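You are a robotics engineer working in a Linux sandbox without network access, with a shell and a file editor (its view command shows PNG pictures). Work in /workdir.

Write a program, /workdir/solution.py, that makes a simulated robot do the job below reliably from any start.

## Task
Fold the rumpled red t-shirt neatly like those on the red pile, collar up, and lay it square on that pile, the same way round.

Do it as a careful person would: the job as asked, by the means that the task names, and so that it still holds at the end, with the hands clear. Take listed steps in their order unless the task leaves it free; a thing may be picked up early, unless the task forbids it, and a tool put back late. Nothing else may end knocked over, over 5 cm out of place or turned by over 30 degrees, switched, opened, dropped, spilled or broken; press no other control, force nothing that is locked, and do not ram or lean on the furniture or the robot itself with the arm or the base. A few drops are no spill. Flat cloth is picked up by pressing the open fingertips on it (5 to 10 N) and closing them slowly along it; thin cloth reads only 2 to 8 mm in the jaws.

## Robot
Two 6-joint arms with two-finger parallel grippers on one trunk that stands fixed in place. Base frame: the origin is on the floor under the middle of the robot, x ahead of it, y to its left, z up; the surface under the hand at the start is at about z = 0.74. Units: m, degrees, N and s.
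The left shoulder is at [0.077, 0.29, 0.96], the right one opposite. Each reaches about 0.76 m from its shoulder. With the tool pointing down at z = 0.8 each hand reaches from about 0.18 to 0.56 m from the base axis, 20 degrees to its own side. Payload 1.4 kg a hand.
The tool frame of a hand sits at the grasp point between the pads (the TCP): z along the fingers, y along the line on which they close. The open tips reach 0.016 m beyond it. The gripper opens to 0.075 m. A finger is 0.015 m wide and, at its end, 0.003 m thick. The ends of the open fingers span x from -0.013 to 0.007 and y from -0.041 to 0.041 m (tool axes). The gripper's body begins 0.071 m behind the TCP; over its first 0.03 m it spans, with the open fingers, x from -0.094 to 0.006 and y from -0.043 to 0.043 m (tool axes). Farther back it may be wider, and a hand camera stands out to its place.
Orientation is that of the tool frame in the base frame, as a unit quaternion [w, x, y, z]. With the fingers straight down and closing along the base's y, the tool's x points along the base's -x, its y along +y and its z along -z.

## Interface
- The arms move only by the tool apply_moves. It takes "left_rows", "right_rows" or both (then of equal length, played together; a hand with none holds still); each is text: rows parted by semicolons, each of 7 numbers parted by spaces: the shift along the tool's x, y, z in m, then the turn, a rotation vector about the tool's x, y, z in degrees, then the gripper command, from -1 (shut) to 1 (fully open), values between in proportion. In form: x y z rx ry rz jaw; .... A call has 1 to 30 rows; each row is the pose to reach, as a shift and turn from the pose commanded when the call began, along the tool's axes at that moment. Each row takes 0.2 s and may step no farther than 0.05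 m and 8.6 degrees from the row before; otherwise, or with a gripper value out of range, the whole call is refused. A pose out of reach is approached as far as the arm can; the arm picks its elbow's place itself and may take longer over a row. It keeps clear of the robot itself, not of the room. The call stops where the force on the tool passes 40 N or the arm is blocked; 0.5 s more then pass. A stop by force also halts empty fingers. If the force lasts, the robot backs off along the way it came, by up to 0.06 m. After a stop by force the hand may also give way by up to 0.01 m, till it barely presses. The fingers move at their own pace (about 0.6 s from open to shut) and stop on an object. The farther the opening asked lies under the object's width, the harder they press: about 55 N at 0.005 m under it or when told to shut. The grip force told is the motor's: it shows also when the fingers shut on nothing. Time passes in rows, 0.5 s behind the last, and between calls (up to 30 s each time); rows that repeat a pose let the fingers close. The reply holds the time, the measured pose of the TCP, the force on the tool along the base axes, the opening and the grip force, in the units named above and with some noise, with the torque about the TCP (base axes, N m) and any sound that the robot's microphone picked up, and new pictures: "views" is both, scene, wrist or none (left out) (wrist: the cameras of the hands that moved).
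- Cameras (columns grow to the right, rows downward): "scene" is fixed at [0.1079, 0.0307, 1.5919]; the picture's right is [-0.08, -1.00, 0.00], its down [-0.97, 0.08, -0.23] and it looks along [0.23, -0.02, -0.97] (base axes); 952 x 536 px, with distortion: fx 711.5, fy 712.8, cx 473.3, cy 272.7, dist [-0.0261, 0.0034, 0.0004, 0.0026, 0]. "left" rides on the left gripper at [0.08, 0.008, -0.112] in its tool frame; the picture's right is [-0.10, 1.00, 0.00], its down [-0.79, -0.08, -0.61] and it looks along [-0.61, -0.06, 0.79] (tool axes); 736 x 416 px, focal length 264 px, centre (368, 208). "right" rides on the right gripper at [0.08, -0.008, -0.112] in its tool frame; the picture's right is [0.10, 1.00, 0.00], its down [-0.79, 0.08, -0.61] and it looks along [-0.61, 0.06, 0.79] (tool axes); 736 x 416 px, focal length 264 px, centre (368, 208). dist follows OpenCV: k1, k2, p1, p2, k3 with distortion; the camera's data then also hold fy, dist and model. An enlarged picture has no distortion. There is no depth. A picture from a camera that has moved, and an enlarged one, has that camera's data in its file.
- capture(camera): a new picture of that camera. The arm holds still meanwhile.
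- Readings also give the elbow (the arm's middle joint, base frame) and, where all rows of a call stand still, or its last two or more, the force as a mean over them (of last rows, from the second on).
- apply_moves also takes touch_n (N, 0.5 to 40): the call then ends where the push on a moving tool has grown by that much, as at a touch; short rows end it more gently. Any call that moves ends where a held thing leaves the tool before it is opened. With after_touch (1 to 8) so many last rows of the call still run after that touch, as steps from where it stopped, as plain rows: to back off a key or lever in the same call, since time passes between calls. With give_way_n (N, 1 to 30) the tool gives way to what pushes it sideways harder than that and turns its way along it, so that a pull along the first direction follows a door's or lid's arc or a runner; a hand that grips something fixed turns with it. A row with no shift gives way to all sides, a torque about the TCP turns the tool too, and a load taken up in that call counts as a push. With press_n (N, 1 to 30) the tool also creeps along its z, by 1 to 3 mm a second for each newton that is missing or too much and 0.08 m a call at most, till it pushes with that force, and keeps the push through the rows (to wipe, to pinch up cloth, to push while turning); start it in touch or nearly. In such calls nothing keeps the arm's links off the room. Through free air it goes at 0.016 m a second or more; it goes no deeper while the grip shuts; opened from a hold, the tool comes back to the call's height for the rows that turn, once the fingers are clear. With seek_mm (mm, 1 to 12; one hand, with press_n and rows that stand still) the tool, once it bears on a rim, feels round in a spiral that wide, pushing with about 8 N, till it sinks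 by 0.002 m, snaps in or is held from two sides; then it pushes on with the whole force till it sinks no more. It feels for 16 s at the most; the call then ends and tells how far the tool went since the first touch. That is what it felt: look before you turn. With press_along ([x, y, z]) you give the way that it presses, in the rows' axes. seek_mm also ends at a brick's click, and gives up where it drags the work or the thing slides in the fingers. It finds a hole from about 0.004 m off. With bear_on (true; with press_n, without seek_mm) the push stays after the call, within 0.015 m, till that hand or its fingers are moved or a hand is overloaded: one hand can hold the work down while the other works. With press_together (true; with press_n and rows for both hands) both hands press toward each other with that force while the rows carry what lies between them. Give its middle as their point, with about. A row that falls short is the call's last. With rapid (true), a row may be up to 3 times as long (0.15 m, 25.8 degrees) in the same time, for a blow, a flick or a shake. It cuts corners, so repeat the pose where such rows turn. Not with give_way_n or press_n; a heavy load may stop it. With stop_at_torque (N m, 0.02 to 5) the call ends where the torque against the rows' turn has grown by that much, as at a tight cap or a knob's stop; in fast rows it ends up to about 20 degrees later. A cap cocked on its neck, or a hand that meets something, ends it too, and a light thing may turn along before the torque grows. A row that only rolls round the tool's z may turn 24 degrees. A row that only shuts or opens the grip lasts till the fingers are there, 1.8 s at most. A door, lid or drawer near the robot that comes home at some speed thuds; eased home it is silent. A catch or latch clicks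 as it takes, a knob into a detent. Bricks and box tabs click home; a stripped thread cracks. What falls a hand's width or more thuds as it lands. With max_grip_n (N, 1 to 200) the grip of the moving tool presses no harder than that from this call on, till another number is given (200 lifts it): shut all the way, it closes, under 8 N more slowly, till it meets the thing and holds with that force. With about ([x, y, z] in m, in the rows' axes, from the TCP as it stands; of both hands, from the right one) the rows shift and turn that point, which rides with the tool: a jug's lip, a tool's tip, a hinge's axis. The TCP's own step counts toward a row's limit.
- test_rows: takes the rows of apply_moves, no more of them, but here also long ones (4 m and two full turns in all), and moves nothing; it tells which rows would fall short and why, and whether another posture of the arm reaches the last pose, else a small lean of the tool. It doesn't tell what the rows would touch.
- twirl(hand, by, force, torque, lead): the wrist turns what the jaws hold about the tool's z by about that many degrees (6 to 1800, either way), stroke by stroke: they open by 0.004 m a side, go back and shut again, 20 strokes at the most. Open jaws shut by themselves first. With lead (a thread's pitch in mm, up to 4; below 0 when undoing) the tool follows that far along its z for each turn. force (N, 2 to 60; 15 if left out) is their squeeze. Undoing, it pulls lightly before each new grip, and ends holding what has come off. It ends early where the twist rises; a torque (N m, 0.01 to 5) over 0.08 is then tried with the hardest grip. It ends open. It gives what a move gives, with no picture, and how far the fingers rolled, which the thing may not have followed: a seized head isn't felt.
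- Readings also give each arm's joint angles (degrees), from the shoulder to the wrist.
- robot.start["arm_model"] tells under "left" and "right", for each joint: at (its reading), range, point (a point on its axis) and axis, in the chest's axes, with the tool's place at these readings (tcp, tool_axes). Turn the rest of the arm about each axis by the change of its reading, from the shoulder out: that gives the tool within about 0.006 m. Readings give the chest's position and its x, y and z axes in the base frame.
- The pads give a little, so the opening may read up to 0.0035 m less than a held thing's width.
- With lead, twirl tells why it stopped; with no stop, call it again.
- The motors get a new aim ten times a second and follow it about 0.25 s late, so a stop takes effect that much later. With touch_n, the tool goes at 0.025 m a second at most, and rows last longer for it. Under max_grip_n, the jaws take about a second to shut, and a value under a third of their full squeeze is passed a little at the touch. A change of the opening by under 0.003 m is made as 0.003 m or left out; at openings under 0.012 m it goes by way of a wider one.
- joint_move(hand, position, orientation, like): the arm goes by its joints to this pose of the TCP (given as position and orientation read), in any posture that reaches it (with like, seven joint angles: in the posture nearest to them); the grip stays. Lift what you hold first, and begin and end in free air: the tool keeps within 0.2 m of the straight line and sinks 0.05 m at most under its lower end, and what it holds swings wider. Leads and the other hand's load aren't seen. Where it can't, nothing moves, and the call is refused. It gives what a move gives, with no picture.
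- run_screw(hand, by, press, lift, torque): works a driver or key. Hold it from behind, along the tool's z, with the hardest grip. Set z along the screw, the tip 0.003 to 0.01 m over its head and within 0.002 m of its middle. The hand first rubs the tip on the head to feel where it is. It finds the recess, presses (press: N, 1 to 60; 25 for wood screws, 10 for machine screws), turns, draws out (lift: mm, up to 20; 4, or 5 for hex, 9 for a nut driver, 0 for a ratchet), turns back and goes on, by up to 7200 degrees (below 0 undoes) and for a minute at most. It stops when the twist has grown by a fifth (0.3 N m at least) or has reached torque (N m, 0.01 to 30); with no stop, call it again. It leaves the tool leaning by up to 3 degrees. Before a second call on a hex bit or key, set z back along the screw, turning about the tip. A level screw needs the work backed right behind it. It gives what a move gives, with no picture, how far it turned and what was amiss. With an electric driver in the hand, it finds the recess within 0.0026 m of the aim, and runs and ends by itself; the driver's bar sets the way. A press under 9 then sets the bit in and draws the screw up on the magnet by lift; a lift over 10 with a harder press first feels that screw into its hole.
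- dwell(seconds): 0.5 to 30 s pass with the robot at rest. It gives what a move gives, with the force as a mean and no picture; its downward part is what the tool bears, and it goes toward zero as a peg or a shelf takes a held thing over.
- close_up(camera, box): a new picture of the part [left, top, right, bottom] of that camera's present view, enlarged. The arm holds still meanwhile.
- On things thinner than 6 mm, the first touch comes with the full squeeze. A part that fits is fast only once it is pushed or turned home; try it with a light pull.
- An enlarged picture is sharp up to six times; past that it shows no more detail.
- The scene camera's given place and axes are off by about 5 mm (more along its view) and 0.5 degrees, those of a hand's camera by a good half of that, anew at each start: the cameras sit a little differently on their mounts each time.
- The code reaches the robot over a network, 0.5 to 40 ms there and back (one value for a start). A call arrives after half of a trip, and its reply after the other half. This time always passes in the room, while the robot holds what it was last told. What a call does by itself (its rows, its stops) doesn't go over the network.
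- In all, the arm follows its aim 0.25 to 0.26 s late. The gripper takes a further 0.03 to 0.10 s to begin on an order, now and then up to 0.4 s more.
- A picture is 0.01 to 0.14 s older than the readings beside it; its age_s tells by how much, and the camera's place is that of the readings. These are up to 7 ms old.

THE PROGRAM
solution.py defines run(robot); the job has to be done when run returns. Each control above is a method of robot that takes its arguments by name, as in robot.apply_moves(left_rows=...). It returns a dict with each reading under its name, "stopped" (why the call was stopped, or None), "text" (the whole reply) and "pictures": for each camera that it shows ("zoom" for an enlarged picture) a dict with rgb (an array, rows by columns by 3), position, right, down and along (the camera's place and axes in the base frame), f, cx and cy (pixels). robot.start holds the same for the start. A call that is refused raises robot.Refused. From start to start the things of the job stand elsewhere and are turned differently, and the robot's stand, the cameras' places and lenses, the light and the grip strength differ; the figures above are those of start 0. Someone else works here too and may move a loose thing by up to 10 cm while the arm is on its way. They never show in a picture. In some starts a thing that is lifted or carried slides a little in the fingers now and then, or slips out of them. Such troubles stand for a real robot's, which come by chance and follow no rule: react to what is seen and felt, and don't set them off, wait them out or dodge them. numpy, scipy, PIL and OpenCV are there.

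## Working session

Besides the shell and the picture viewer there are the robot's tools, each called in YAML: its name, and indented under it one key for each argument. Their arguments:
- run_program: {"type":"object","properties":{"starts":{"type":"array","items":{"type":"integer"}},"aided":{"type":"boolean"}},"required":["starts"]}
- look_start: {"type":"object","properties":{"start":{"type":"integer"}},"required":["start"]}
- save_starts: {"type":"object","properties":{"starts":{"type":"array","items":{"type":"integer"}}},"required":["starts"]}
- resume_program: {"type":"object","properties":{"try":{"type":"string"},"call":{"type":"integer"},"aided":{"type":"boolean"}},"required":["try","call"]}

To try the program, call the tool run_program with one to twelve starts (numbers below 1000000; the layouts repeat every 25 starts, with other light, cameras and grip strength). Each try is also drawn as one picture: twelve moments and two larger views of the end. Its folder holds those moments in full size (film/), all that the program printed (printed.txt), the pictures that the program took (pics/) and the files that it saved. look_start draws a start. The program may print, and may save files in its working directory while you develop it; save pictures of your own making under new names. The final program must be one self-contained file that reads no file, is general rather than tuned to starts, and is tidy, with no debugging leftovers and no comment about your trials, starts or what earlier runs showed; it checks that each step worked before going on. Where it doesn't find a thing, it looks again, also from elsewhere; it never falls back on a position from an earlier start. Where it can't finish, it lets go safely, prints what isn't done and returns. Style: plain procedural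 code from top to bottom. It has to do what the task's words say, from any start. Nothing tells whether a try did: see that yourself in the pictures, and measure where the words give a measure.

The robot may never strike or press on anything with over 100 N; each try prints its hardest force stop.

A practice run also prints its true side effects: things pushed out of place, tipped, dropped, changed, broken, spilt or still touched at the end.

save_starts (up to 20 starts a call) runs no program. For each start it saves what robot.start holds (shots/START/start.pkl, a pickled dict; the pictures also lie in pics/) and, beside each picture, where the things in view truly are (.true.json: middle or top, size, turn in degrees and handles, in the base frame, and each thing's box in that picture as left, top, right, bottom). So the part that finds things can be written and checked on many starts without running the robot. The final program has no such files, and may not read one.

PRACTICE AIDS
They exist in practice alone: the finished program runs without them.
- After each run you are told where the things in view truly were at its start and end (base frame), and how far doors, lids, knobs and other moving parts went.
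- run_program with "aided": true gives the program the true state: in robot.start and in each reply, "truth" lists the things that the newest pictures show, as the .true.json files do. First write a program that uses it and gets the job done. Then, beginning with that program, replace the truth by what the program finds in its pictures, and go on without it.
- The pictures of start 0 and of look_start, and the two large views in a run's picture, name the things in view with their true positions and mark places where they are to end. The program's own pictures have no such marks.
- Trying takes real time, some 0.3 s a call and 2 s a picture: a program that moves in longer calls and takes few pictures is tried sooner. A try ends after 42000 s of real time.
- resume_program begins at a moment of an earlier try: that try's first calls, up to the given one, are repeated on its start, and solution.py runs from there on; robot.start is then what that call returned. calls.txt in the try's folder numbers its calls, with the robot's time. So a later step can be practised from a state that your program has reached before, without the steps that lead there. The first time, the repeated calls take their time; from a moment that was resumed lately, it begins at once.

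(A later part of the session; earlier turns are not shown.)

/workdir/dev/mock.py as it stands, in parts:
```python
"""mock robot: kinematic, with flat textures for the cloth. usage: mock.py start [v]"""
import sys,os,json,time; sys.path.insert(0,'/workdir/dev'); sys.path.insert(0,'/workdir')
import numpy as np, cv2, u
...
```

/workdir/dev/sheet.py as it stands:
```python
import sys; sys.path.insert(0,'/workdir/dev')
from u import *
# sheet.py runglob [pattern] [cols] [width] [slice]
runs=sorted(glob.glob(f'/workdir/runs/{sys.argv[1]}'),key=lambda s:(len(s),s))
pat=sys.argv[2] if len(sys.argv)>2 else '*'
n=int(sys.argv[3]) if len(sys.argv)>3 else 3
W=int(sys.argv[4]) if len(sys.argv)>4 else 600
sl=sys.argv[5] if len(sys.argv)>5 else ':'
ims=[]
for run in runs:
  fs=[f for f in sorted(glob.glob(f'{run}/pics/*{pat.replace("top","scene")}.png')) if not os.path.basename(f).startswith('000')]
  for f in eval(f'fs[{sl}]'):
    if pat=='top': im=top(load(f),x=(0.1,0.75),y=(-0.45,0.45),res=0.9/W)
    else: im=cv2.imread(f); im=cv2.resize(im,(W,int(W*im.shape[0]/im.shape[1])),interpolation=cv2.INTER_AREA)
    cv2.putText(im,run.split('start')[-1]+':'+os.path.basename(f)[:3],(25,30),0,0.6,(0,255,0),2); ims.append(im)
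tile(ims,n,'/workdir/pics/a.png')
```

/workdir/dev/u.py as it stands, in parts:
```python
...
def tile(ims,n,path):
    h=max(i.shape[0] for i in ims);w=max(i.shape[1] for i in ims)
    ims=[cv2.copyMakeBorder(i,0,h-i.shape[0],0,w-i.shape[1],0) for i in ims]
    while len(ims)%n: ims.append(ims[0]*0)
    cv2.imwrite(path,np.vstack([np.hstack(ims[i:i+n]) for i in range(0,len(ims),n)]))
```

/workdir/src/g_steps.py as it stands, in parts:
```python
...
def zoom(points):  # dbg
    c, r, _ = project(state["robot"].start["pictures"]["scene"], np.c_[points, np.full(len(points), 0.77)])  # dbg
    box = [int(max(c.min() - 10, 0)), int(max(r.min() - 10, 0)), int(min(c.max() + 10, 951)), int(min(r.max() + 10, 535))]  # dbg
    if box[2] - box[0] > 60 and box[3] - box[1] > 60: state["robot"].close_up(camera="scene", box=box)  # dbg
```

```bash
cd /workdir; for r in runs/040_*; do echo $r; grep -v '^\[[0-9|.]*\]     |' $r/log.txt | sed 's/array//g; s/  */ /g' | cut -c1-210; done; python3 dev/sheet.py '040_*' top 8 250
```

```text
runs/040_start201
[21|6.3] search [ 0.4 -0.558] None
[39|11.3] search [ 0.4 -0.258] [ 0.378 -0.264 -0.128]
[50|13.8] pile felt [ 0.378 -0.264] [ 0.385 -0.249] 0.0010559999999999999 False
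[50|13.8] pile [ 0.385 -0.249 0.372] table [0.437 0.034 0.372] [-0.053 -0.282]
[60|16.0] OPEN HEAP 141.95959793005582 [0.259 0.026]
[60|16.0] stance {'right': ([29., -4., -2.])} [(5, 5), (0, 0)]
[73|19.8] register right offset [0.004 0.027 0.002] [-0.8 0.8 0.9] fit 0.87
[228|24.9] stance {'left': ([-26., -4., 2.])} [(10, 10), (0, 0)]
[299|27.8] register left offset [0.001 0.008 0.001] [ 1.2 -0.4 0.7] fit 0.99
[345|30.8] plan [ 0.266 -0.037 1.311] -> [ 0.27 0.08 -7.5 ] side 1 cost 0.1
[591|43.2] strip? [ 0.387 0.04 53.78 ] [ 0.392 0.036 52.428] widths [0.052 0.076 0.121 0.168 0.208 0.238 0.258 0.351 0.406 0.442 0.418 0.322] ends [-0.206 0.195] neck [ 0.153 -0.008] [2562, 2078, 172, 116]
[591|43.2] flat? [0.152 0.013] [0.053 0.124 0.208 0.256] [0.271 0.283] False
[591|43.2] CUFFS {'left': ([0.278, 0.221]), 'right': ([ 0.577, -0.016])} 0.03464082383276408
[591|43.2] plan [ 0.427 0.103 51.547] -> [0.615 0.06 0. ] side -1 cost 0.6
[592|43.2] stance {'left': ([31., 0., 0.]), 'right': ([31., 26., 15.])} [(2, 1), (71, 68), (8, 1), (76, 69)]
[607|47.5] register left offset [0.001 0.01 0.002] [1.2 1.3 0.8] fit 0.61
[608|47.5] register right offset [0.001 0.025 0.002] [-2.2 -0.4 1.1] fit 0.5
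[978|64.0] strip? [ 0.538 0.081 17.371] [0.539 0.061 2.854] widths [0.295 0.323 0.326 0.324 0.329 0.369 0.414 0.407 0.344 0.323 0.258 0.146] ends [-0.251 0.119] neck None [2048, 1612]
[978|64.0] HEM {'left': ([0.321, 0.189]), 'right': ([ 0.333, -0.091])} 2.0646113078586277e-06
[978|64.0] plan [0.327 0.049 2.388] -> [0.255 0.08 0. ] side 1 cost 1.6
[978|64.0] stance {'left': ([2., 0., 0.]), 'right': ([2., 0., 0.])} [(5, 0), (9, 2), (20, 5), (24, 7)]
[993|67.7] register left offset [0.002 0.008 0. ] [0.7 0.4 0.4] fit 0.98
[994|67.7] register right offset [0.006 0.013 0.001] [-3.2 1.9 2.1] fit 0.97
[1373|85.4] strip? [0.469 0.087 6.995] [0.468 0.093 9.311] widths [0.309 0.31 0.306 0.312 0.316 0.32 0.32 0.326 0.361 0.405 0.399 0.365] ends [-0.24 0.181] neck [0.153 0.015] [2033, 1242]
[1373|85.4] flat? [0.154 0.004] [0.31 0.307 0.315 0.321] [0.412 0.411] True
[1373|85.4] SIDES [0.469 0.092 9.478] {'left': ([0.637, 0.039]), 'right': ([ 0.262, -0.032])} 1.6646312783393304
[1373|85.4] plan [ 0.449 0.004 -79.236] -> [ 0.465 -0.04 -75. ] side -1 cost 0.4
[1374|85.4] stance {'left': ([-6., 40., -4.]), 'right': ([ 9., -5., -1.])} [(5, 2), (9, 4), (66, 62), (68, 62)]
[1388|89.4] register left offset [0.007 0.009 0.004] [ 1.6 0.6 -0.7] fit 0.93
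[1389|89.4] register right offset [0.004 0.02 0. ] [-5.1 0.2 2.1] fit 0.99
[1678|103.9] strip? [ 0.491 0.038 17.975] [ 0.487 0.05 17.314] widths [0.166 0.167 0.168 0.169 0.169 0.168 0.166 0.163 0.161 0.166 0.159 0.157] ends [-0.246 0.171] neck [0.148 0.004] []
[1704|110.9] pile felt [ 0.391 -0.234] [ 0.385 -0.244] 0.001068 False
[1704|110.9] ONTO PILE [ 0.436 0.021 17.975] 0.16771832036699003 [ 0.379 -0.259 0.372] [ 0.115 0.11 0.027 -0.058 -0.093 -0. 0. 0. -0. 0. ]
[1705|110.9] stance {'left': ([-72., 3., -10.]), 'right': ([-72., -8., 24.])} [(8, 3), (8, 3), (3, 1), (2, 1)]
[1714|114.1] register left offset [0.006 0.012 0.001] [0.6 0.6 0.6] fit 0.8
[1715|114.1] register right offset [0.006 0.017 0.001] [-1.3 1.6 3.8] fit 0.9
[1794|118.0] legs [-72 3 -10] [-72 10 -20] [-81 20 -30] [-90 30 -50] [-90 20 -50] [-90 10 -40] [-90 0 -30] [-90 0 -20]
[1794|118.0] legs [-72 -8 24] [-72 0 30] [-81 10 40] [-90 20 40] [-90 10 30] [-90 0 40] [-90 0 40] [-90 0 40]
runs/040_start204
[13|3.0] pile [ 0.436 -0.446 2.662] table [ 0.5 -0.149 0.662] [-0.067 -0.296]
[16|3.0] OPEN HEAP 155.8600926574393 [ 0.313 -0.217]
[16|3.0] stance {'right': ([43., 0., 0.])} [(5, 5), (0, 0)]
[25|6.2] register right offset [-0.002 0.01 0. ] [-0.2 0.5 -0.9] fit 0.78
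[182|11.6] stance {'left': ([-12., 5., -1.])} [(1, 1), (0, 0)]
[274|15.2] register left offset [-0.009 -0.01 0. ] [ 1.4 -0.5 0. ] fit 0.97
[340|18.9] plan [ 0.293 -0.265 -8.818] -> [ 0.33 -0.1 -7.5 ] side 1 cost 0.0
[619|31.7] strip? [ 0.455 -0.127 64.313] [ 0.446 -0.122 53.407] widths [0.186 0.203 0.237 0.259 0.276 0.29 0.324 0.37 0.383 0.408 0.397 0.374] ends [-0.23 0.192] neck [ 0.159 -0.013] [2431, 2020]
[619|31.7] flat? [0.161 0.004] [0.177 0.235 0.277 0.3 ] [0.359 0.407] True
[619|31.7] CUFFS {'left': ([0.33 , 0.078]), 'right': ([ 0.642, -0.179])} 0.031472456960855176
[619|31.7] plan [ 0.486 -0.05 50.486] -> [ 0.63 -0.08 15. ] side -1 cost 0.2
[619|31.7] stance {'left': ([30., 0., 0.]), 'right': ([30., 26., 15.])} [(2, 1), (36, 20), (6, 1), (39, 20)]
[635|35.4] register left offset [-0.007 -0.008 -0. ] [1.2 1. 1. ] fit 0.88
[636|35.4] register right offset [-0.004 0.004 0.002] [-0.2 2.5 -0.4] fit 1.0
[1014|50.8] strip? [ 0.557 -0.078 32.357] [ 0.566 -0.103 16.974] widths [0.283 0.323 0.328 0.333 0.336 0.388 0.404 0.41 0.341 0.305 0.219 0.13 ] ends [-0.257 0.11 ] neck None [1920, 1690]
[1014|50.8] HEM {'left': ([ 0.325, -0.031]), 'right': ([ 0.393, -0.3 ])} 6.38842144728136e-08
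[1014|50.8] plan [ 0.359 -0.166 14.215] -> [ 0.285 -0.12 15. ] side 1 cost 0.3
[1014|50.8] stance {'left': ([15., 0., 0.]), 'right': ([15., 0., 0.])} [(5, 0), (24, 5), (5, 0), (25, 5)]
[1028|54.4] register left offset [-0.007 -0.009 -0. ] [1.8 0.2 0.8] fit 0.99
[1029|54.4] register right offset [-0.005 -0.001 0. ] [-0.3 0.8 -1.8] fit 0.98
[1398|72.5] strip? [ 0.498 -0.075 11.421] [ 0.498 -0.073 12.011] widths [0.31 0.318 0.32 0.322 0.323 0.322 0.322 0.323 0.36 0.373 0.39 0.375] ends [-0.244 0.185] neck [0.158 0.006] [1641, 1433]
[1398|72.5] flat? [0.158 0.003] [0.309 0.321 0.323 0.322] [0.42 0.423] True
[1398|72.5] SIDES [ 0.498 -0.074 12.005] {'left': ([0.638, 0.044]), 'right': ([ 0.259, -0.035])} 0.2267826056859051
[1398|72.5] plan [ 0.449 0.005 -78.32 ] -> [ 0.435 0. -52.5 ] side 1 cost 0.3
[1399|72.5] stance {'left': ([-3., 40., -2.]), 'right': ([ 12., -10., -2.])} [(3, 2), (27, 4), (49, 48), (72, 49)]
[1412|76.4] register left offset [-0.003 -0.005 0.003] [-0.3 -0.2 0.3] fit 1.0
[1413|76.4] register right offset [-0.011 0.012 0.005] [-3.3 1.7 -2.1] fit 0.97
[1702|91.2] strip? [ 0.51 -0.031 40.792] [ 0.516 -0.039 39.361] widths [0.174 0.176 0.178 0.181 0.182 0.184 0.184 0.183 0.179 0.178 0.174 0.169] ends [-0.251 0.179] neck [ 0.154 -0.006] []
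[1713|94.6] pile felt [ 0.429 -0.445] [ 0.428 -0.454] 0.001124 False
[1713|94.6] ONTO PILE [ 0.473 -0.063 40.792] 0.18356906451792554 [ 0.435 -0.455 2.689] [ 0.115 0.106 0.027 -0.058 -0.093 0.076 0.068 0.02 -0. 0. ]
[1714|94.6] stance {'left': ([-49., 16., -19.]), 'right': ([131., -10., 11.])} [(31, 23), (31, 23), (8, 1), (8, 1)]
[1724|98.3] register left offset [-0.005 -0.004 0.001] [ 1.5 -0.8 2.1] fit 0.9
[1725|98.3] register right offset [-0.007 0.002 0.001] [-3. 1.3 -1.6] fit 0.86
[1787|101.7] legs [-49 16 -19] [-49 20 -30] [-69 20 -50] [-133 30 -80] [-118 50 -70] [-88 30 -80] [-88 30 -70] [-118 10 -70]
[1787|101.7] legs [131 -10 11] [131 10 20] [111 20 20] [ 92 20 -10] [92 20 0] [77 10 10] [ 77 -10 10] [ 77 -20 10]
runs/040_start205
[9|2.8] pile [ 0.435 -0.399 1.752] table [ 0.5 -0.111 0.252] [-0.066 -0.287]
[12|2.8] OPEN HEAP 160.24659814018761 [ 0.413 -0.189]
[12|2.8] stance {'right': ([47., 0., 0.])} [(2, 2), (0, 0)]
[20|6.2] register right offset [-0.012 -0.001 -0. ] [-0.1 -0.6 2. ] fit 0.79
[186|11.9] stance {'left': ([-8., 15., -2.])} [(2, 2), (0, 0)]
[301|15.5] register left offset [-0.01 -0.008 0. ] [ 0.7 0.1 -0.3] fit 0.8
[384|19.6] plan [ 0.389 -0.241 -4.482] -> [ 0.33 -0.06 -7.5 ] side 1 cost 0.0
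[692|31.9] strip? [ 0.456 -0.098 58.841] [ 0.45 -0.093 50.707] widths [0.14 0.196 0.226 0.236 0.263 0.282 0.333 0.376 0.432 0.429 0.413 0.377] ends [-0.219 0.182] neck [ 0.152 -0.009] [2409, 2292]
[692|31.9] flat? [0.153 0.005] [0.137 0.227 0.262 0.298] [0.337 0.376] True
[692|31.9] CUFFS {'left': ([0.339, 0.103]), 'right': ([ 0.646, -0.167])} 0.05446057112687736
[692|31.9] plan [ 0.493 -0.032 48.65 ] -> [ 0.63 -0.04 15. ] side -1 cost 0.2
[692|31.9] stance {'left': ([29., 0., 0.]), 'right': ([29., 26., 15.])} [(2, 1), (35, 18), (7, 1), (40, 18)]
[714|35.5] register left offset [-0.012 -0.006 0.003] [3.7 2.8 0.1] fit 0.85
[715|35.5] register right offset [-0.014 -0.001 -0.001] [-1.1 -0.5 1.5] fit 0.98
[1109|52.8] strip? [ 0.564 -0.067 18.033] [ 0.566 -0.074 15.046] widths [0.313 0.308 0.309 0.313 0.314 0.318 0.319 0.365 0.435 0.463 0.332 0. ] ends [-0.245 0.109] neck None [1798, 1389]
[1109|52.8] HEM {'left': ([0.327, 0.012]), 'right': ([ 0.392, -0.264])} 4.315218837710046e-08
[1109|52.8] plan [ 0.36 -0.126 13.368] -> [ 0.285 -0.06 7.5 ] side 1 cost 0.2
[1110|52.8] stance {'left': ([13., 0., 0.]), 'right': ([13., 0., 0.])} [(5, 0), (28, 13), (7, 0), (30, 13)]
[1124|56.2] register left offset [-0.012 -0.007 0. ] [ 0.9 0.2 -0. ] fit 0.99
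[1125|56.2] register right offset [-0.01 -0.002 0.001] [-1.2 -0.2 2.5] fit 0.92
[1476|73.7] strip? [ 0.495 -0.045 2.341] [ 0.495 -0.041 2.321] widths [0.308 0.312 0.314 0.308 0.304 0.312 0.312 0.368 0.406 0.408 0.406 0.316] ends [-0.234 0.154] neck None [2109, 1781]
[1476|73.7] HEM {'left': ([0.271, 0.073]), 'right': ([ 0.296, -0.197])} 0.000629589510224942
[1476|73.7] plan [ 0.283 -0.062 5.193] -> [ 0.285 -0.06 7.5 ] side 1 cost 0.2
[1476|73.7] stance {'left': ([ 5., -5., -0.]), 'right': ([5., 0., 0.])} [(5, 0), (20, 5), (10, 2), (25, 7)]
[1490|77.4] register left offset [-0.014 -0.006 -0. ] [ 0.5 -0.5 -0.4] fit 0.58
[1492|77.4] register right offset [-0.012 0. -0. ] [-0.8 -1.4 2.3] fit 0.76
[1782|93.3] strip? [ 0.477 -0.043 5.034] [ 0.477 -0.045 -0.048] widths [0.299 0.297 0.307 0.313 0.315 0.313 0.315 0.315 0.362 0.37 0.371 0.351] ends [-0.214 0.179] neck [ 0.15 -0.012] [1624, 1385]
[1782|93.3] flat? [ 0.149 -0.024] [0.296 0.309 0.315 0.315] [0.386 0.388] True
[1782|93.3] SIDES [ 0.477 -0.038 7.392] {'left': ([0.63 , 0.042]), 'right': ([0.27 , 0.024])} 0.19496998160257428
[1782|93.3] plan [ 0.45 0.033 -87.165] -> [ 0.435 0.02 -52.5 ] side 1 cost 0.3
[1782|93.3] stance {'left': ([-8., 35., -5.]), 'right': ([ -8., -10., 1.])} [(3, 2), (30, 4), (67, 65), (92, 66)]
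[1799|97.4] register left offset [-0.003 0. 0.006] [-1.1 3.1 0.5] fit 0.89
[1800|97.4] register right offset [-0.009 -0.004 0.002] [1.6 2.1 2.6] fit 0.47
[2010|113.9] strip? [ 0.521 -0.014 33.906] [ 0.523 -0.017 40.916] widths [0.167 0.176 0.182 0.188 0.192 0.192 0.192 0.191 0.188 0.189 0.189 0.186] ends [-0.243 0.204] neck [0.16 0.009] []
[2026|120.8] pile felt [ 0.427 -0.399] [ 0.424 -0.387] 0.0012159999999999999 False
[2026|120.8] ONTO PILE [ 0.503 -0.03 33.906] 0.1922629073570639 [ 0.431 -0.387 1.911] [ 0.115 0.11 0.027 -0.058 -0.093 0.008 0. -0. -0. -0. ]
[2026|120.8] stance {'left': ([-56., 20., -29.]), 'right': ([124., -0., 0.])} [(13, 5), (13, 6), (7, 1), (8, 3)]
[2034|124.5] register left offset [-0.01 0.002 0.002] [ 2.5 -1.4 1.2] fit 0.8
[2035|124.5] register right offset [-0.006 -0.002 0.002] [ 0.1 -3.4 2.6] fit 0.94
[2102|129.8] legs [-56 20 -29] [-56 20 -40] [-72 20 -50] [-103 50 -70] [-103 50 -70] [-88 20 -70] [-88 10 -60] [-88 0 -50]
[2102|129.8] legs [124 0 0] [124 20 10] [108 20 10] [92 20 0] [92 20 10] [92 0 0] [77 0 10] [77 0 10]
runs/040_start211
[9|2.8] pile [ 0.427 -0.345 1.872] table [ 0.491 -0.049 -0.128] [-0.063 -0.296]
[12|2.8] OPEN HEAP 137.531365775348 [ 0.302 -0.037]
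[12|2.8] stance {'right': ([25., 0., 0.])} [(5, 5), (0, 0)]
[22|6.5] register right offset [0.003 0.005 0.001] [ 0.6 0.8 -0.3] fit 0.85
[180|11.9] stance {'left': ([-30., 0., -0.])} [(5, 5), (0, 0)]
[252|15.0] register left offset [ 0.007 0.006 -0. ] [-0.3 0.4 0.6] fit 0.98
[325|18.5] plan [ 0.305 -0.1 -6.811] -> [ 0.315 0. -7.5 ] side 1 cost 0.0
[600|30.6] strip? [ 0.439 -0.042 61.235] [ 0.431 -0.037 58.334] widths [0.139 0.196 0.208 0.236 0.259 0.277 0.292 0.34 0.398 0.422 0.404 0.375] ends [-0.205 0.191] neck [0.16 0.01] [2335, 1941]
[600|30.6] flat? [0.16 0.014] [0.14 0.208 0.26 0.288] [0.343 0.392] True
[600|30.6] CUFFS {'left': ([0.333, 0.155]), 'right': ([ 0.632, -0.078])} 0.04012301823785629
[600|30.6] plan [ 0.482 0.039 52.103] -> [ 0.63 0.02 15. ] side -1 cost 0.3
[600|30.6] stance {'left': ([31., 0., 0.]), 'right': ([31., 30., 18.])} [(3, 1), (46, 38), (18, 2), (62, 38)]
[614|34.6] register left offset [ 0.004 0.003 -0.002] [-2.3 -2.1 0.8] fit 0.77
[615|34.6] register right offset [0.013 0.007 0.002] [-0.8 1.9 0.4] fit 1.0
[1043|51.3] strip? [ 0.548 0.015 22.647] [ 0.551 0.007 15.914] widths [0.309 0.308 0.312 0.318 0.317 0.318 0.345 0.375 0.435 0.448 0.357 0.17 ] ends [-0.241 0.123] neck None [2178, 1886]
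[1043|51.3] HEM {'left': ([0.313, 0.082]), 'right': ([ 0.388, -0.186])} 4.5566987633488636e-07
[1043|51.3] plan [ 0.35 -0.052 15.723] -> [ 0.27 -0.04 7.5 ] side 1 cost 0.2
[1043|51.3] stance {'left': ([17., 0., 0.]), 'right': ([17., 0., 0.])} [(5, 0), (44, 31), (8, 1), (47, 31)]
[1059|55.2] register left offset [ 0.005 0.003 -0.001] [-1.6 -2.4 0.6] fit 0.97
[1060|55.2] register right offset [ 0.006 0.002 -0. ] [-0.2 -0.6 0.8] fit 0.97
[1393|71.1] strip? [ 0.471 -0.012 10.779] [ 0.472 -0.018 12.332] widths [0.302 0.303 0.31 0.313 0.319 0.322 0.322 0.32 0.359 0.385 0.377 0.332] ends [-0.225 0.182] neck [0.156 0.002] [1604, 1183]
[1393|71.1] flat? [0.155 0.019] [0.301 0.307 0.319 0.323] [0.395 0.409] True
[1393|71.1] SIDES [ 0.472 -0.019 7.374] {'left': ([0.612, 0.101]), 'right': ([0.254, 0.041])} 0.02721583585031824
[1393|71.1] plan [ 0.433 0.071 -80.497] -> [ 0.45 0.06 -67.5 ] side 1 cost 0.1
[1394|71.1] stance {'left': ([ 7., 30., 4.]), 'right': ([ 7., -5., -1.])} [(3, 1), (7, 3), (27, 23), (30, 24)]
[1410|74.9] register left offset [ 0.002 0.003 -0.002] [-0.8 -1.9 1. ] fit 1.0
[1411|74.9] register right offset [0.002 0.005 0. ] [-0.4 -0.4 1.2] fit 0.89
[1733|91.6] strip? [ 0.513 0.004 22.227] [ 0.515 0.001 22.78 ] widths [0.17 0.176 0.181 0.183 0.186 0.187 0.189 0.188 0.185 0.184 0.186 0.183] ends [-0.245 0.18 ] neck [0.153 0.004] []
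[1751|96.2] pile felt [ 0.429 -0.341] [ 0.433 -0.348] 0.0010999999999999998 False
[1751|96.2] ONTO PILE [ 0.469 -0.015 22.227] 0.18694193390428676 [ 0.431 -0.352 1.869] [ 0.115 0.11 0.027 -0.058 -0.093 0. -0. 0. 0. -0. ]
[1751|96.2] stance {'left': ([-68., 4., -9.]), 'right': ([-68., -8., 19.])} [(9, 3), (9, 3), (4, 1), (4, 0)]
[1763|99.4] register left offset [0.002 0.004 0.001] [-0.1 -0.4 0.9] fit 0.9
[1764|99.4] register right offset [0. 0.001 0.001] [0.1 0.4 0.8] fit 0.96
[1835|102.8] legs [-68 4 -9] [-68 10 -20] [-77 30 -40] [-102 40 -70] [-87 40 -70] [-87 30 -50] [-87 20 -40] [-87 10 -40]
[1835|102.8] legs [-68 -8 19] [-68 0 40] [-77 20 30] [-87 30 20] [-87 30 30] [-87 10 20] [-87 0 30] [-87 0 30]
runs/040_start212
[8|2.8] pile [ 0.429 -0.201 1.675] table [ 0.494 0.091 -0.325] [-0.063 -0.292]
[11|2.8] OPEN HEAP 124.13318726694337 [0.323 0.129]
[11|2.8] stance {'right': ([11., 10., 2.])} [(1, 1), (0, 0)]
[21|6.9] register right offset [0.001 0.008 0.001] [ 0.4 0.6 -0.1] fit 0.87
[160|12.3] stance {'left': ([-44., 0., -0.])} [(5, 5), (0, 0)]
[232|14.7] register left offset [-0. -0. -0.] [ 1.3 -0.2 -4.3] fit 0.99
[323|18.5] plan [ 0.307 0.069 -16.643] -> [ 0.33 0.14 -22.5 ] side 1 cost 0.1
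[596|31.1] strip? [ 0.45 0.08 45.905] [ 0.443 0.087 44.229] widths [0.135 0.168 0.214 0.252 0.272 0.285 0.295 0.347 0.415 0.435 0.416 0.387] ends [-0.226 0.182] neck [0.155 0.001] [2442, 2235]
[596|31.1] flat? [0.154 0.02 ] [0.131 0.212 0.274 0.296] [0.334 0.355] True
[596|31.1] CUFFS {'left': ([0.387, 0.304]), 'right': ([ 0.629, -0.015])} 0.0881590912383199
[596|31.1] plan [ 0.508 0.145 37.194] -> [0.645 0.14 7.5 ] side -1 cost 0.2
[596|31.1] stance {'left': ([22., 0., 0.]), 'right': ([22., 37., 15.])} [(3, 1), (63, 58), (19, 6), (78, 63)]
[609|35.3] register left offset [ 0.003 0. -0. ] [ 0.5 1. -5.2] fit 0.93
[610|35.3] register right offset [-0. 0.007 0.001] [-1.5 0.2 0.5] fit 1.0
[969|51.1] strip? [ 0.572 0.127 10.842] [0.572 0.127 8.501] widths [0.318 0.318 0.32 0.32 0.323 0.324 0.326 0.373 0.444 0.468 0.473 0.344] ends [-0.241 0.167] neck [ 0.141 -0.003] [2362, 2193]
[969|51.1] flat? [0.141 0.009] [0.316 0.321 0.321 0.326] [0.396 0.408] True
[969|51.1] HEM {'left': ([0.34 , 0.235]), 'right': ([ 0.376, -0.047])} 1.0642089081690322e-06
[969|51.1] plan [0.358 0.094 7.311] -> [0.27 0.12 0. ] side 1 cost 1.6
[969|51.1] stance {'left': ([8., 0., 0.]), 'right': ([8., 0., 0.])} [(6, 0), (10, 2), (24, 5), (29, 7)]
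[984|54.8] register left offset [ 0.004 -0.001 -0. ] [ 1.6 -0.4 -5.3] fit 0.99
[985|54.8] register right offset [0.001 0.005 0. ] [-0.9 -0.2 1.2] fit 0.99
[1323|70.6] strip? [0.464 0.12 0.621] [0.464 0.122 2.158] widths [0.308 0.316 0.316 0.324 0.332 0.33 0.328 0.326 0.374 0.39 0.39 0.368] ends [-0.217 0.185] neck [0.157 0.008] [1669, 1466]
[1323|70.6] flat? [0.157 0.015] [0.308 0.316 0.33 0.328] [0.386 0.404] True
[1323|70.6] SIDES [ 0.464 0.118 -0.909] {'left': ([0.624, 0.047]), 'right': ([0.264, 0.033])} 0.2882952982170229
[1323|70.6] plan [ 0.444 0.04 -87.701] -> [ 0.51 0.02 -67.5 ] side -1 cost 0.4
[1324|70.6] stance {'left': ([-16., 34., -10.]), 'right': ([-1., -5., 0.])} [(5, 2), (10, 2), (47, 43), (79, 69)]
[1337|74.5] register left offset [0.002 0. 0. ] [ 3.8 -0.6 -2.6] fit 0.99
[1338|74.5] register right offset [0.003 0.005 0. ] [-1.5 -0.9 0.9] fit 0.83
[1650|90.6] strip? [ 0.524 0.096 21.385] [ 0.519 0.106 27.191] widths [0.173 0.171 0.168 0.164 0.162 0.158 0.156 0.16 0.164 0.17 0.16 0.161] ends [-0.254 0.175] neck [0.152 0.018] []
[1676|96.9] pile felt [ 0.431 -0.198] [ 0.429 -0.189] 0.001156 False
[1676|96.9] ONTO PILE [ 0.475 0.075 21.385] 0.15909680435563062 [ 0.426 -0.192 1.63 ] [ 0.115 0.11 0.027 -0.058 -0.093 -0. -0. 0. 0. 0. ]
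[1676|96.9] stance {'left': ([-69., 5., -14.]), 'right': ([-84., -3., 25.])} [(5, 2), (5, 2), (4, 2), (3, 1)]
[1688|100.1] register left offset [ 0.001 0.004 -0.001] [ 1.2 -2.3 -4.5] fit 0.95
[1689|100.1] register right offset [0.002 0.004 0.001] [-0.5 -1.1 1.1] fit 0.99
[1758|103.5] legs [-69 5 -14] [-69 10 -20] [-79 20 -30] [-89 30 -50] [-89 20 -50] [-89 10 -40] [-89 0 -30] [-89 0 -30]
[1758|103.5] legs [-84 -3 25] [-84 0 40] [-94 10 40] [-104 20 40] [-104 10 40] [-104 10 40] [-104 10 40] [-104 10 40]
runs/040_start215
[9|2.8] pile [ 0.379 -0.336 2.217] table [ 0.433 -0.052 0.217] [-0.055 -0.284]
[11|2.8] OPEN HEAP 160.64290803045222 [ 0.285 -0.104]
[11|2.8] stance {'right': ([48., 0., 0.])} [(14, 14), (0, 0)]
[19|5.9] register right offset [ 0.002 -0.003 0. ] [0.2 0.3 0.1] fit 0.75
[168|10.9] stance {'left': ([-7., 0., -0.])} [(1, 1), (0, 0)]
[262|14.2] register left offset [-0. 0.01 0.001] [-0.3 -0.2 -1.4] fit 1.0
[334|17.1] plan [ 0.284 -0.163 1.812] -> [0.27 0. 0. ] side 1 cost 0.1
[598|29.3] strip? [ 0.397 -0.013 71.152] [ 0.385 -0.008 64.716] widths [0.177 0.216 0.211 0.237 0.256 0.271 0.283 0.34 0.365 0.4 0.383 0.356] ends [-0.223 0.185] neck [0.155 0.007] [2171, 1757]
[598|29.3] flat? [ 0.154 -0.004] [0.184 0.213 0.254 0.279] [0.363 0.384] True
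[598|29.3] CUFFS {'left': ([0.268, 0.167]), 'right': ([ 0.585, -0.025])} 0.2732597145539433
[598|29.3] plan [ 0.426 0.071 58.788] -> [0.6 0. 7.5] side -1 cost 0.5
[598|29.3] stance {'left': ([35., 0., 0.]), 'right': ([35., 24., 17.])} [(2, 1), (48, 43), (12, 1), (58, 43)]
[615|33.4] register left offset [-0.001 0.007 -0.001] [-0.8 -2.2 -1.5] fit 0.81
[616|33.4] register right offset [ 0.008 -0. 0.003] [-0.9 0.6 0.6] fit 1.0
[1009|50.0] strip? [ 0.529 -0.003 13.91 ] [ 0.53 -0.01 7.784] widths [0.306 0.306 0.302 0.305 0.306 0.312 0.311 0.369 0.437 0.44 0.392 0.296] ends [-0.238 0.146] neck [ 0.121 -0.004] [2033, 1847]
[1009|50.0] flat? [0.121 0.012] [0.305 0.302 0.306 0.31 ] [0.367 0.375] True
[1009|50.0] HEM {'left': ([0.306, 0.093]), 'right': ([ 0.346, -0.18 ])} 1.387209355086255e-06
[1009|50.0] plan [ 0.326 -0.043 8.333] -> [0.24 0.06 0. ] side 1 cost 1.6
[1009|50.0] stance {'left': ([10., 0., 0.]), 'right': ([10., 0., 0.])} [(4, 0), (14, 7), (12, 1), (22, 7)]
[1023|53.7] register left offset [-0. 0.007 -0. ] [-0.3 -1.6 -1.8] fit 0.97
[1025|53.7] register right offset [ 0.001 0.003 -0. ] [-0.8 -1.1 2. ] fit 0.99
[1371|70.2] strip? [ 0.443 0.059 -0.275] [0.444 0.054 2.307] widths [0.298 0.298 0.308 0.302 0.31 0.308 0.308 0.37 0.376 0.384 0.382 0.344] ends [-0.22 0.178] neck [0.151 0.002] [1835, 1685]
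[1371|70.2] flat? [0.149 0.027] [0.302 0.305 0.306 0.308] [0.378 0.412] True
[1371|70.2] HEM {'left': ([0.249, 0.201]), 'right': ([ 0.239, -0.069])} 0.2763073131189759
[1371|70.2] plan [ 0.244 0.066 -2.208] -> [0.24 0.06 0. ] side 1 cost 1.6
[1372|70.2] stance {'left': ([ -5., -10., 1.]), 'right': ([ -5., -10., 1.])} [(5, 0), (10, 3), (31, 16), (36, 19)]
[1384|73.8] register left offset [-0.003 0.006 -0.001] [-0.5 -1.4 -1.6] fit 0.73
[1385|73.8] register right offset [-0.001 -0. 0.001] [-1.2 0. 1.6] fit 0.99
[1705|89.4] SHAKE {'left': ([0.512, 0.233]), 'right': ([ 0.234, -0.069])} False
[1705|89.4] plan [ 0.373 0.082 -42.634] -> [ 0.285 0.04 -7.5 ] side 1 cost 0.4
[1706|89.4] stance {'left': ([-43., 0., -0.]), 'right': ([-43., -7., 7.])} [(3, 0), (7, 1), (24, 2), (28, 3)]
[1715|92.5] register left offset [-0.002 0.001 -0. ] [ 0.8 -1.5 -1.2] fit 0.77
[1716|92.5] register right offset [-0.001 0. 0.001] [-0. -0.2 1.6] fit 0.88
[2007|108.7] strip? [ 0.385 0.014 57.941] [ 0.343 0.06 37.373] widths [0.073 0.095 0.118 0.142 0.167 0.233 0.281 0.323 0.327 0.311 0.3 0.285] ends [-0.251 0.182] neck [0.159 0.015] [2711, 1039]
[2007|108.7] flat? [0.142 0.064] [0.08 0.131 0.182 0.27 ] [0.137 0.301] False
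[2007|108.7] CUFFS {'left': ([0.315, 0.245]), 'right': ([ 0.532, -0.055])} 9.372318174462765e-05
[2007|108.7] plan [ 0.424 0.095 35.909] -> [0.6 0. 7.5] side -1 cost 0.3
[2007|108.7] stance {'left': ([22., 0., 0.]), 'right': ([22., 14., 6.])} [(1, 0), (49, 43), (15, 2), (63, 45)]
[2015|112.2] register left offset [-0.001 0. -0. ] [ 0.1 -2.7 -2. ] fit 0.89
[2015|112.2] register right offset [ 0.003 -0.003 0.002] [-0.9 0.9 1.4] fit 1.0
[2213|127.5] strip? [0.519 0.002 4.289] [0.517 0.015 9.121] widths [0.313 0.315 0.317 0.317 0.317 0.315 0.317 0.337 0.395 0.413 0.414 0.309] ends [-0.241 0.168] neck [0.138 0.033] [2443, 1035]
[2213|127.5] flat? [0.14 0.009] [0.311 0.316 0.315 0.315] [0.394 0.396] True
[2213|127.5] HEM {'left': ([0.282, 0.117]), 'right': ([ 0.325, -0.164])} 7.816814214612538e-05
[2213|127.5] plan [ 0.303 -0.023 8.764] -> [0.24 0.06 0. ] side 1 cost 1.6
[2213|127.5] stance {'left': ([10., 0., 0.]), 'right': ([10., 0., 0.])} [(4, 0), (13, 5), (12, 1), (20, 6)]
[2220|130.6] register left offset [-0.002 0.007 -0. ] [-1.3 -1.6 -2. ] fit 0.98
[2221|130.6] register right offset [ 0.001 -0.004 0. ] [-1. -0.4 1.7] fit 0.99
```

View /workdir/pics/a.png

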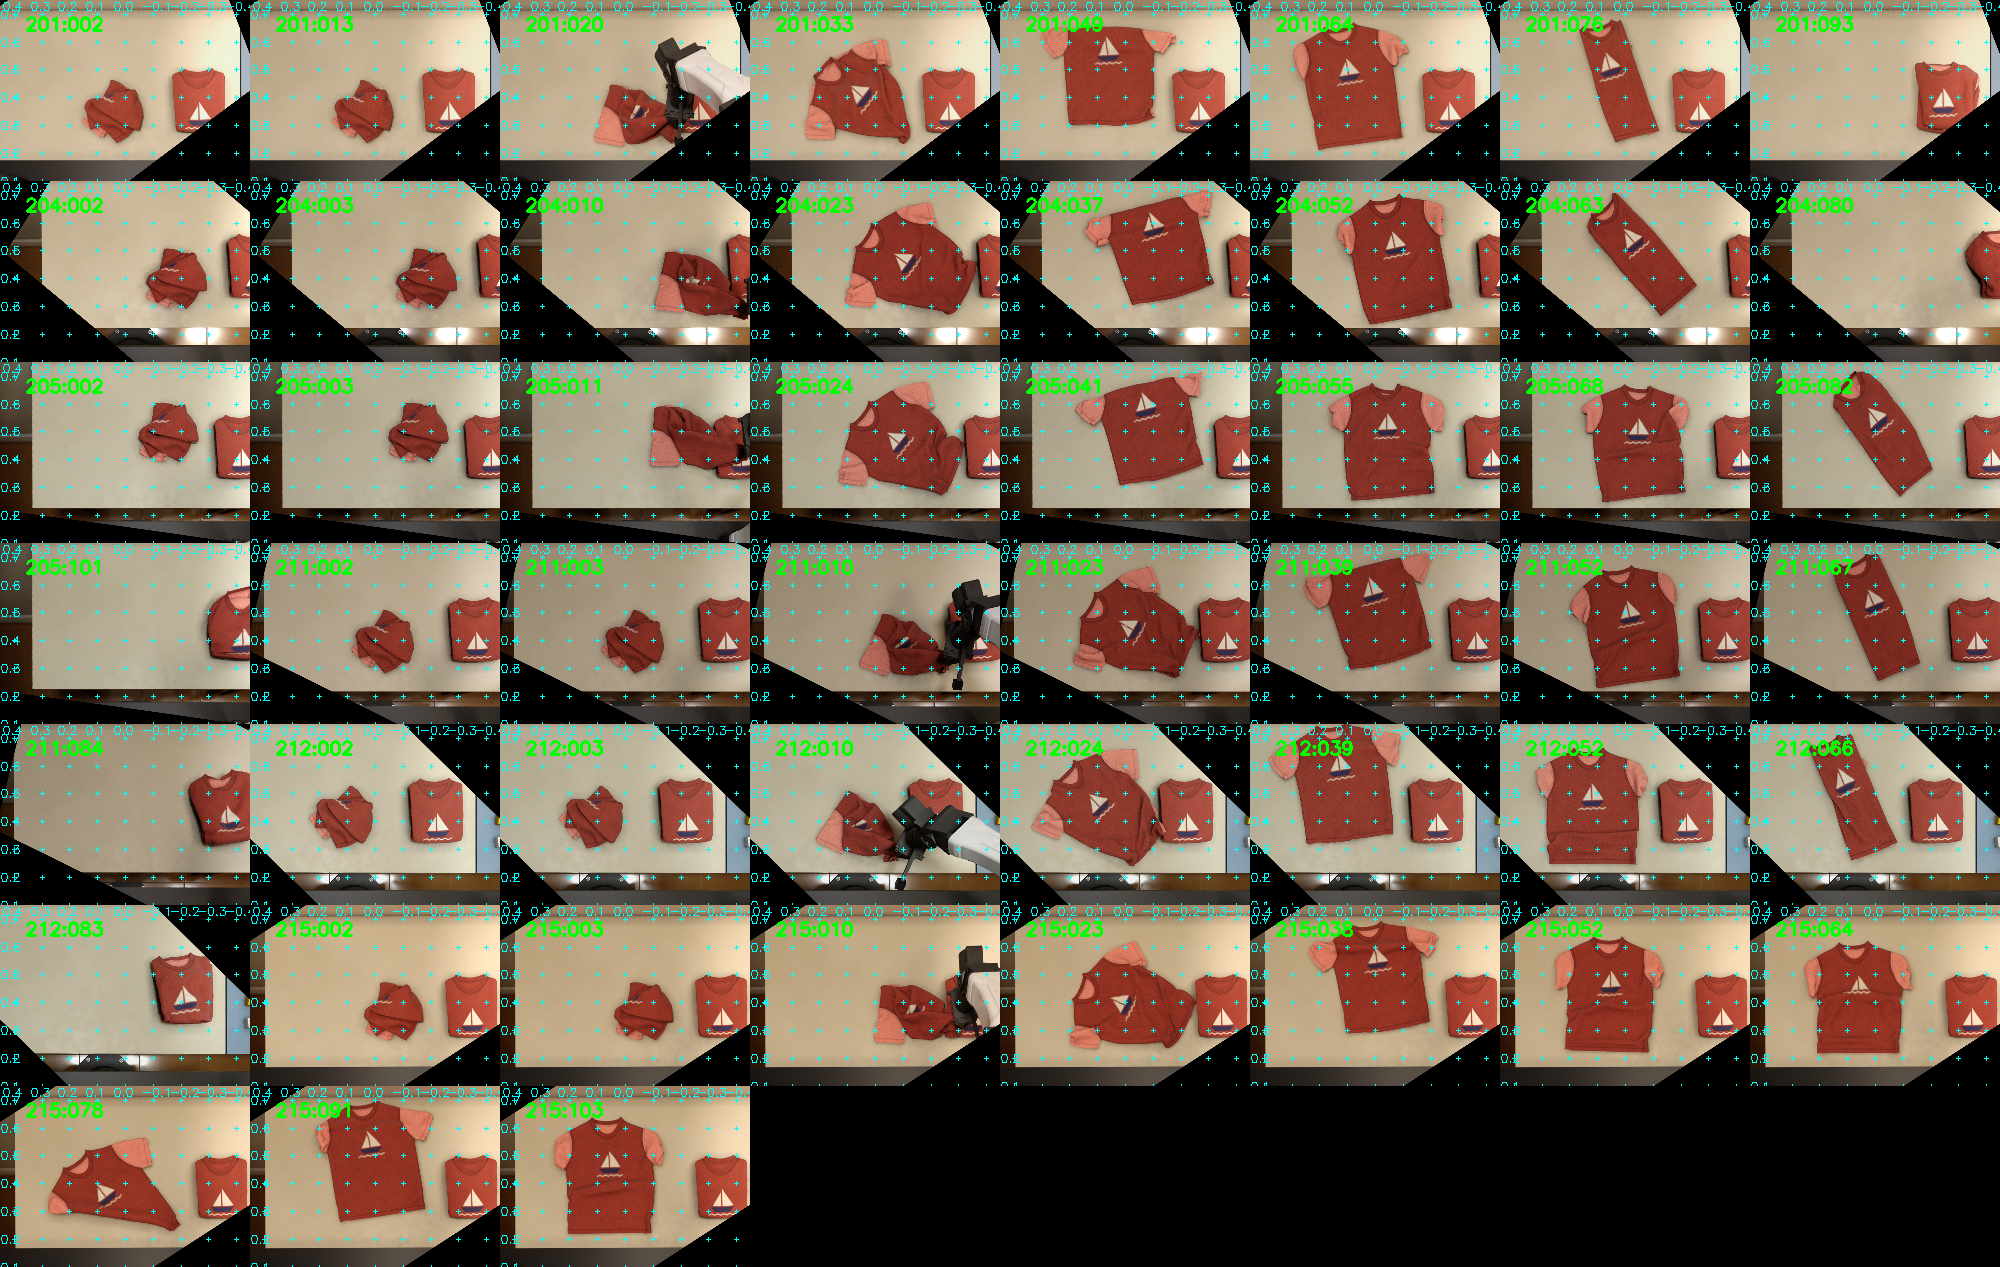

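```bash
cd /workdir; ls runs/040_start201/film runs/040_start201/pics | head -80; cat > dev/fin.py <<'EOF'
import sys; sys.path.insert(0,'/workdir/dev')
from u import *
ims=[]
H=int(sys.argv[2]) if len(sys.argv)>2 else 330
for run in sorted(glob.glob(f'/workdir/runs/{sys.argv[1]}')):
    z=sorted(glob.glob(f'{run}/pics/*zoom.png'))[-2:]
    if not z: continue
    r=sorted(glob.glob(f'{run}/pics/*right.png'))[-1:]
    row=[]
    for f in z+r:
        im=cv2.imread(f); im=cv2.resize(im,(int(H*im.shape[1]/im.shape[0]),H),interpolation=cv2.INTER_AREA)
        cv2.putText(im,run.split('start')[-1],(5,20),0,0.6,(0,255,0),2); row.append(im)
    ims.append(np.hstack(row))
tile(ims,1,'/workdir/pics/a.png')
EOF
python3 dev/fin.py '040_*'
```

```text
runs/040_start201/film:
00_0s.png
01_9s.png
02_22s.png
03_31s.png
04_43s.png
05_55s.png
06_64s.png
07_82s.png
08_92s.png
09_104s.png
10_124s.png
11_134s.png

runs/040_start201/pics:
000_left.json
000_left.png
000_right.json
000_right.png
000_scene.json
000_scene.png
002_scene.json
002_scene.png
004_right.json
004_right.png
008_right.json
008_right.png
011_right.json
011_right.png
013_scene.json
013_scene.png
015_right.json
015_right.png
020_scene.json
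020_scene.png
022_left.json
022_left.png
033_scene.json
033_scene.png
035_left.json
035_left.png
036_right.json
036_right.png
049_scene.json
049_scene.png
051_left.json
051_left.png
052_right.json
052_right.png
064_scene.json
064_scene.png
066_left.json
066_left.png
067_right.json
067_right.png
076_scene.json
076_scene.png
077_zoom.json
077_zoom.png
079_right.json
079_right.png
082_right.json
082_right.png
084_left.json
084_left.png
085_right.json
085_right.png
093_scene.json
093_scene.png
094_zoom.json
094_zoom.png
096_right.json
096_right.png
```

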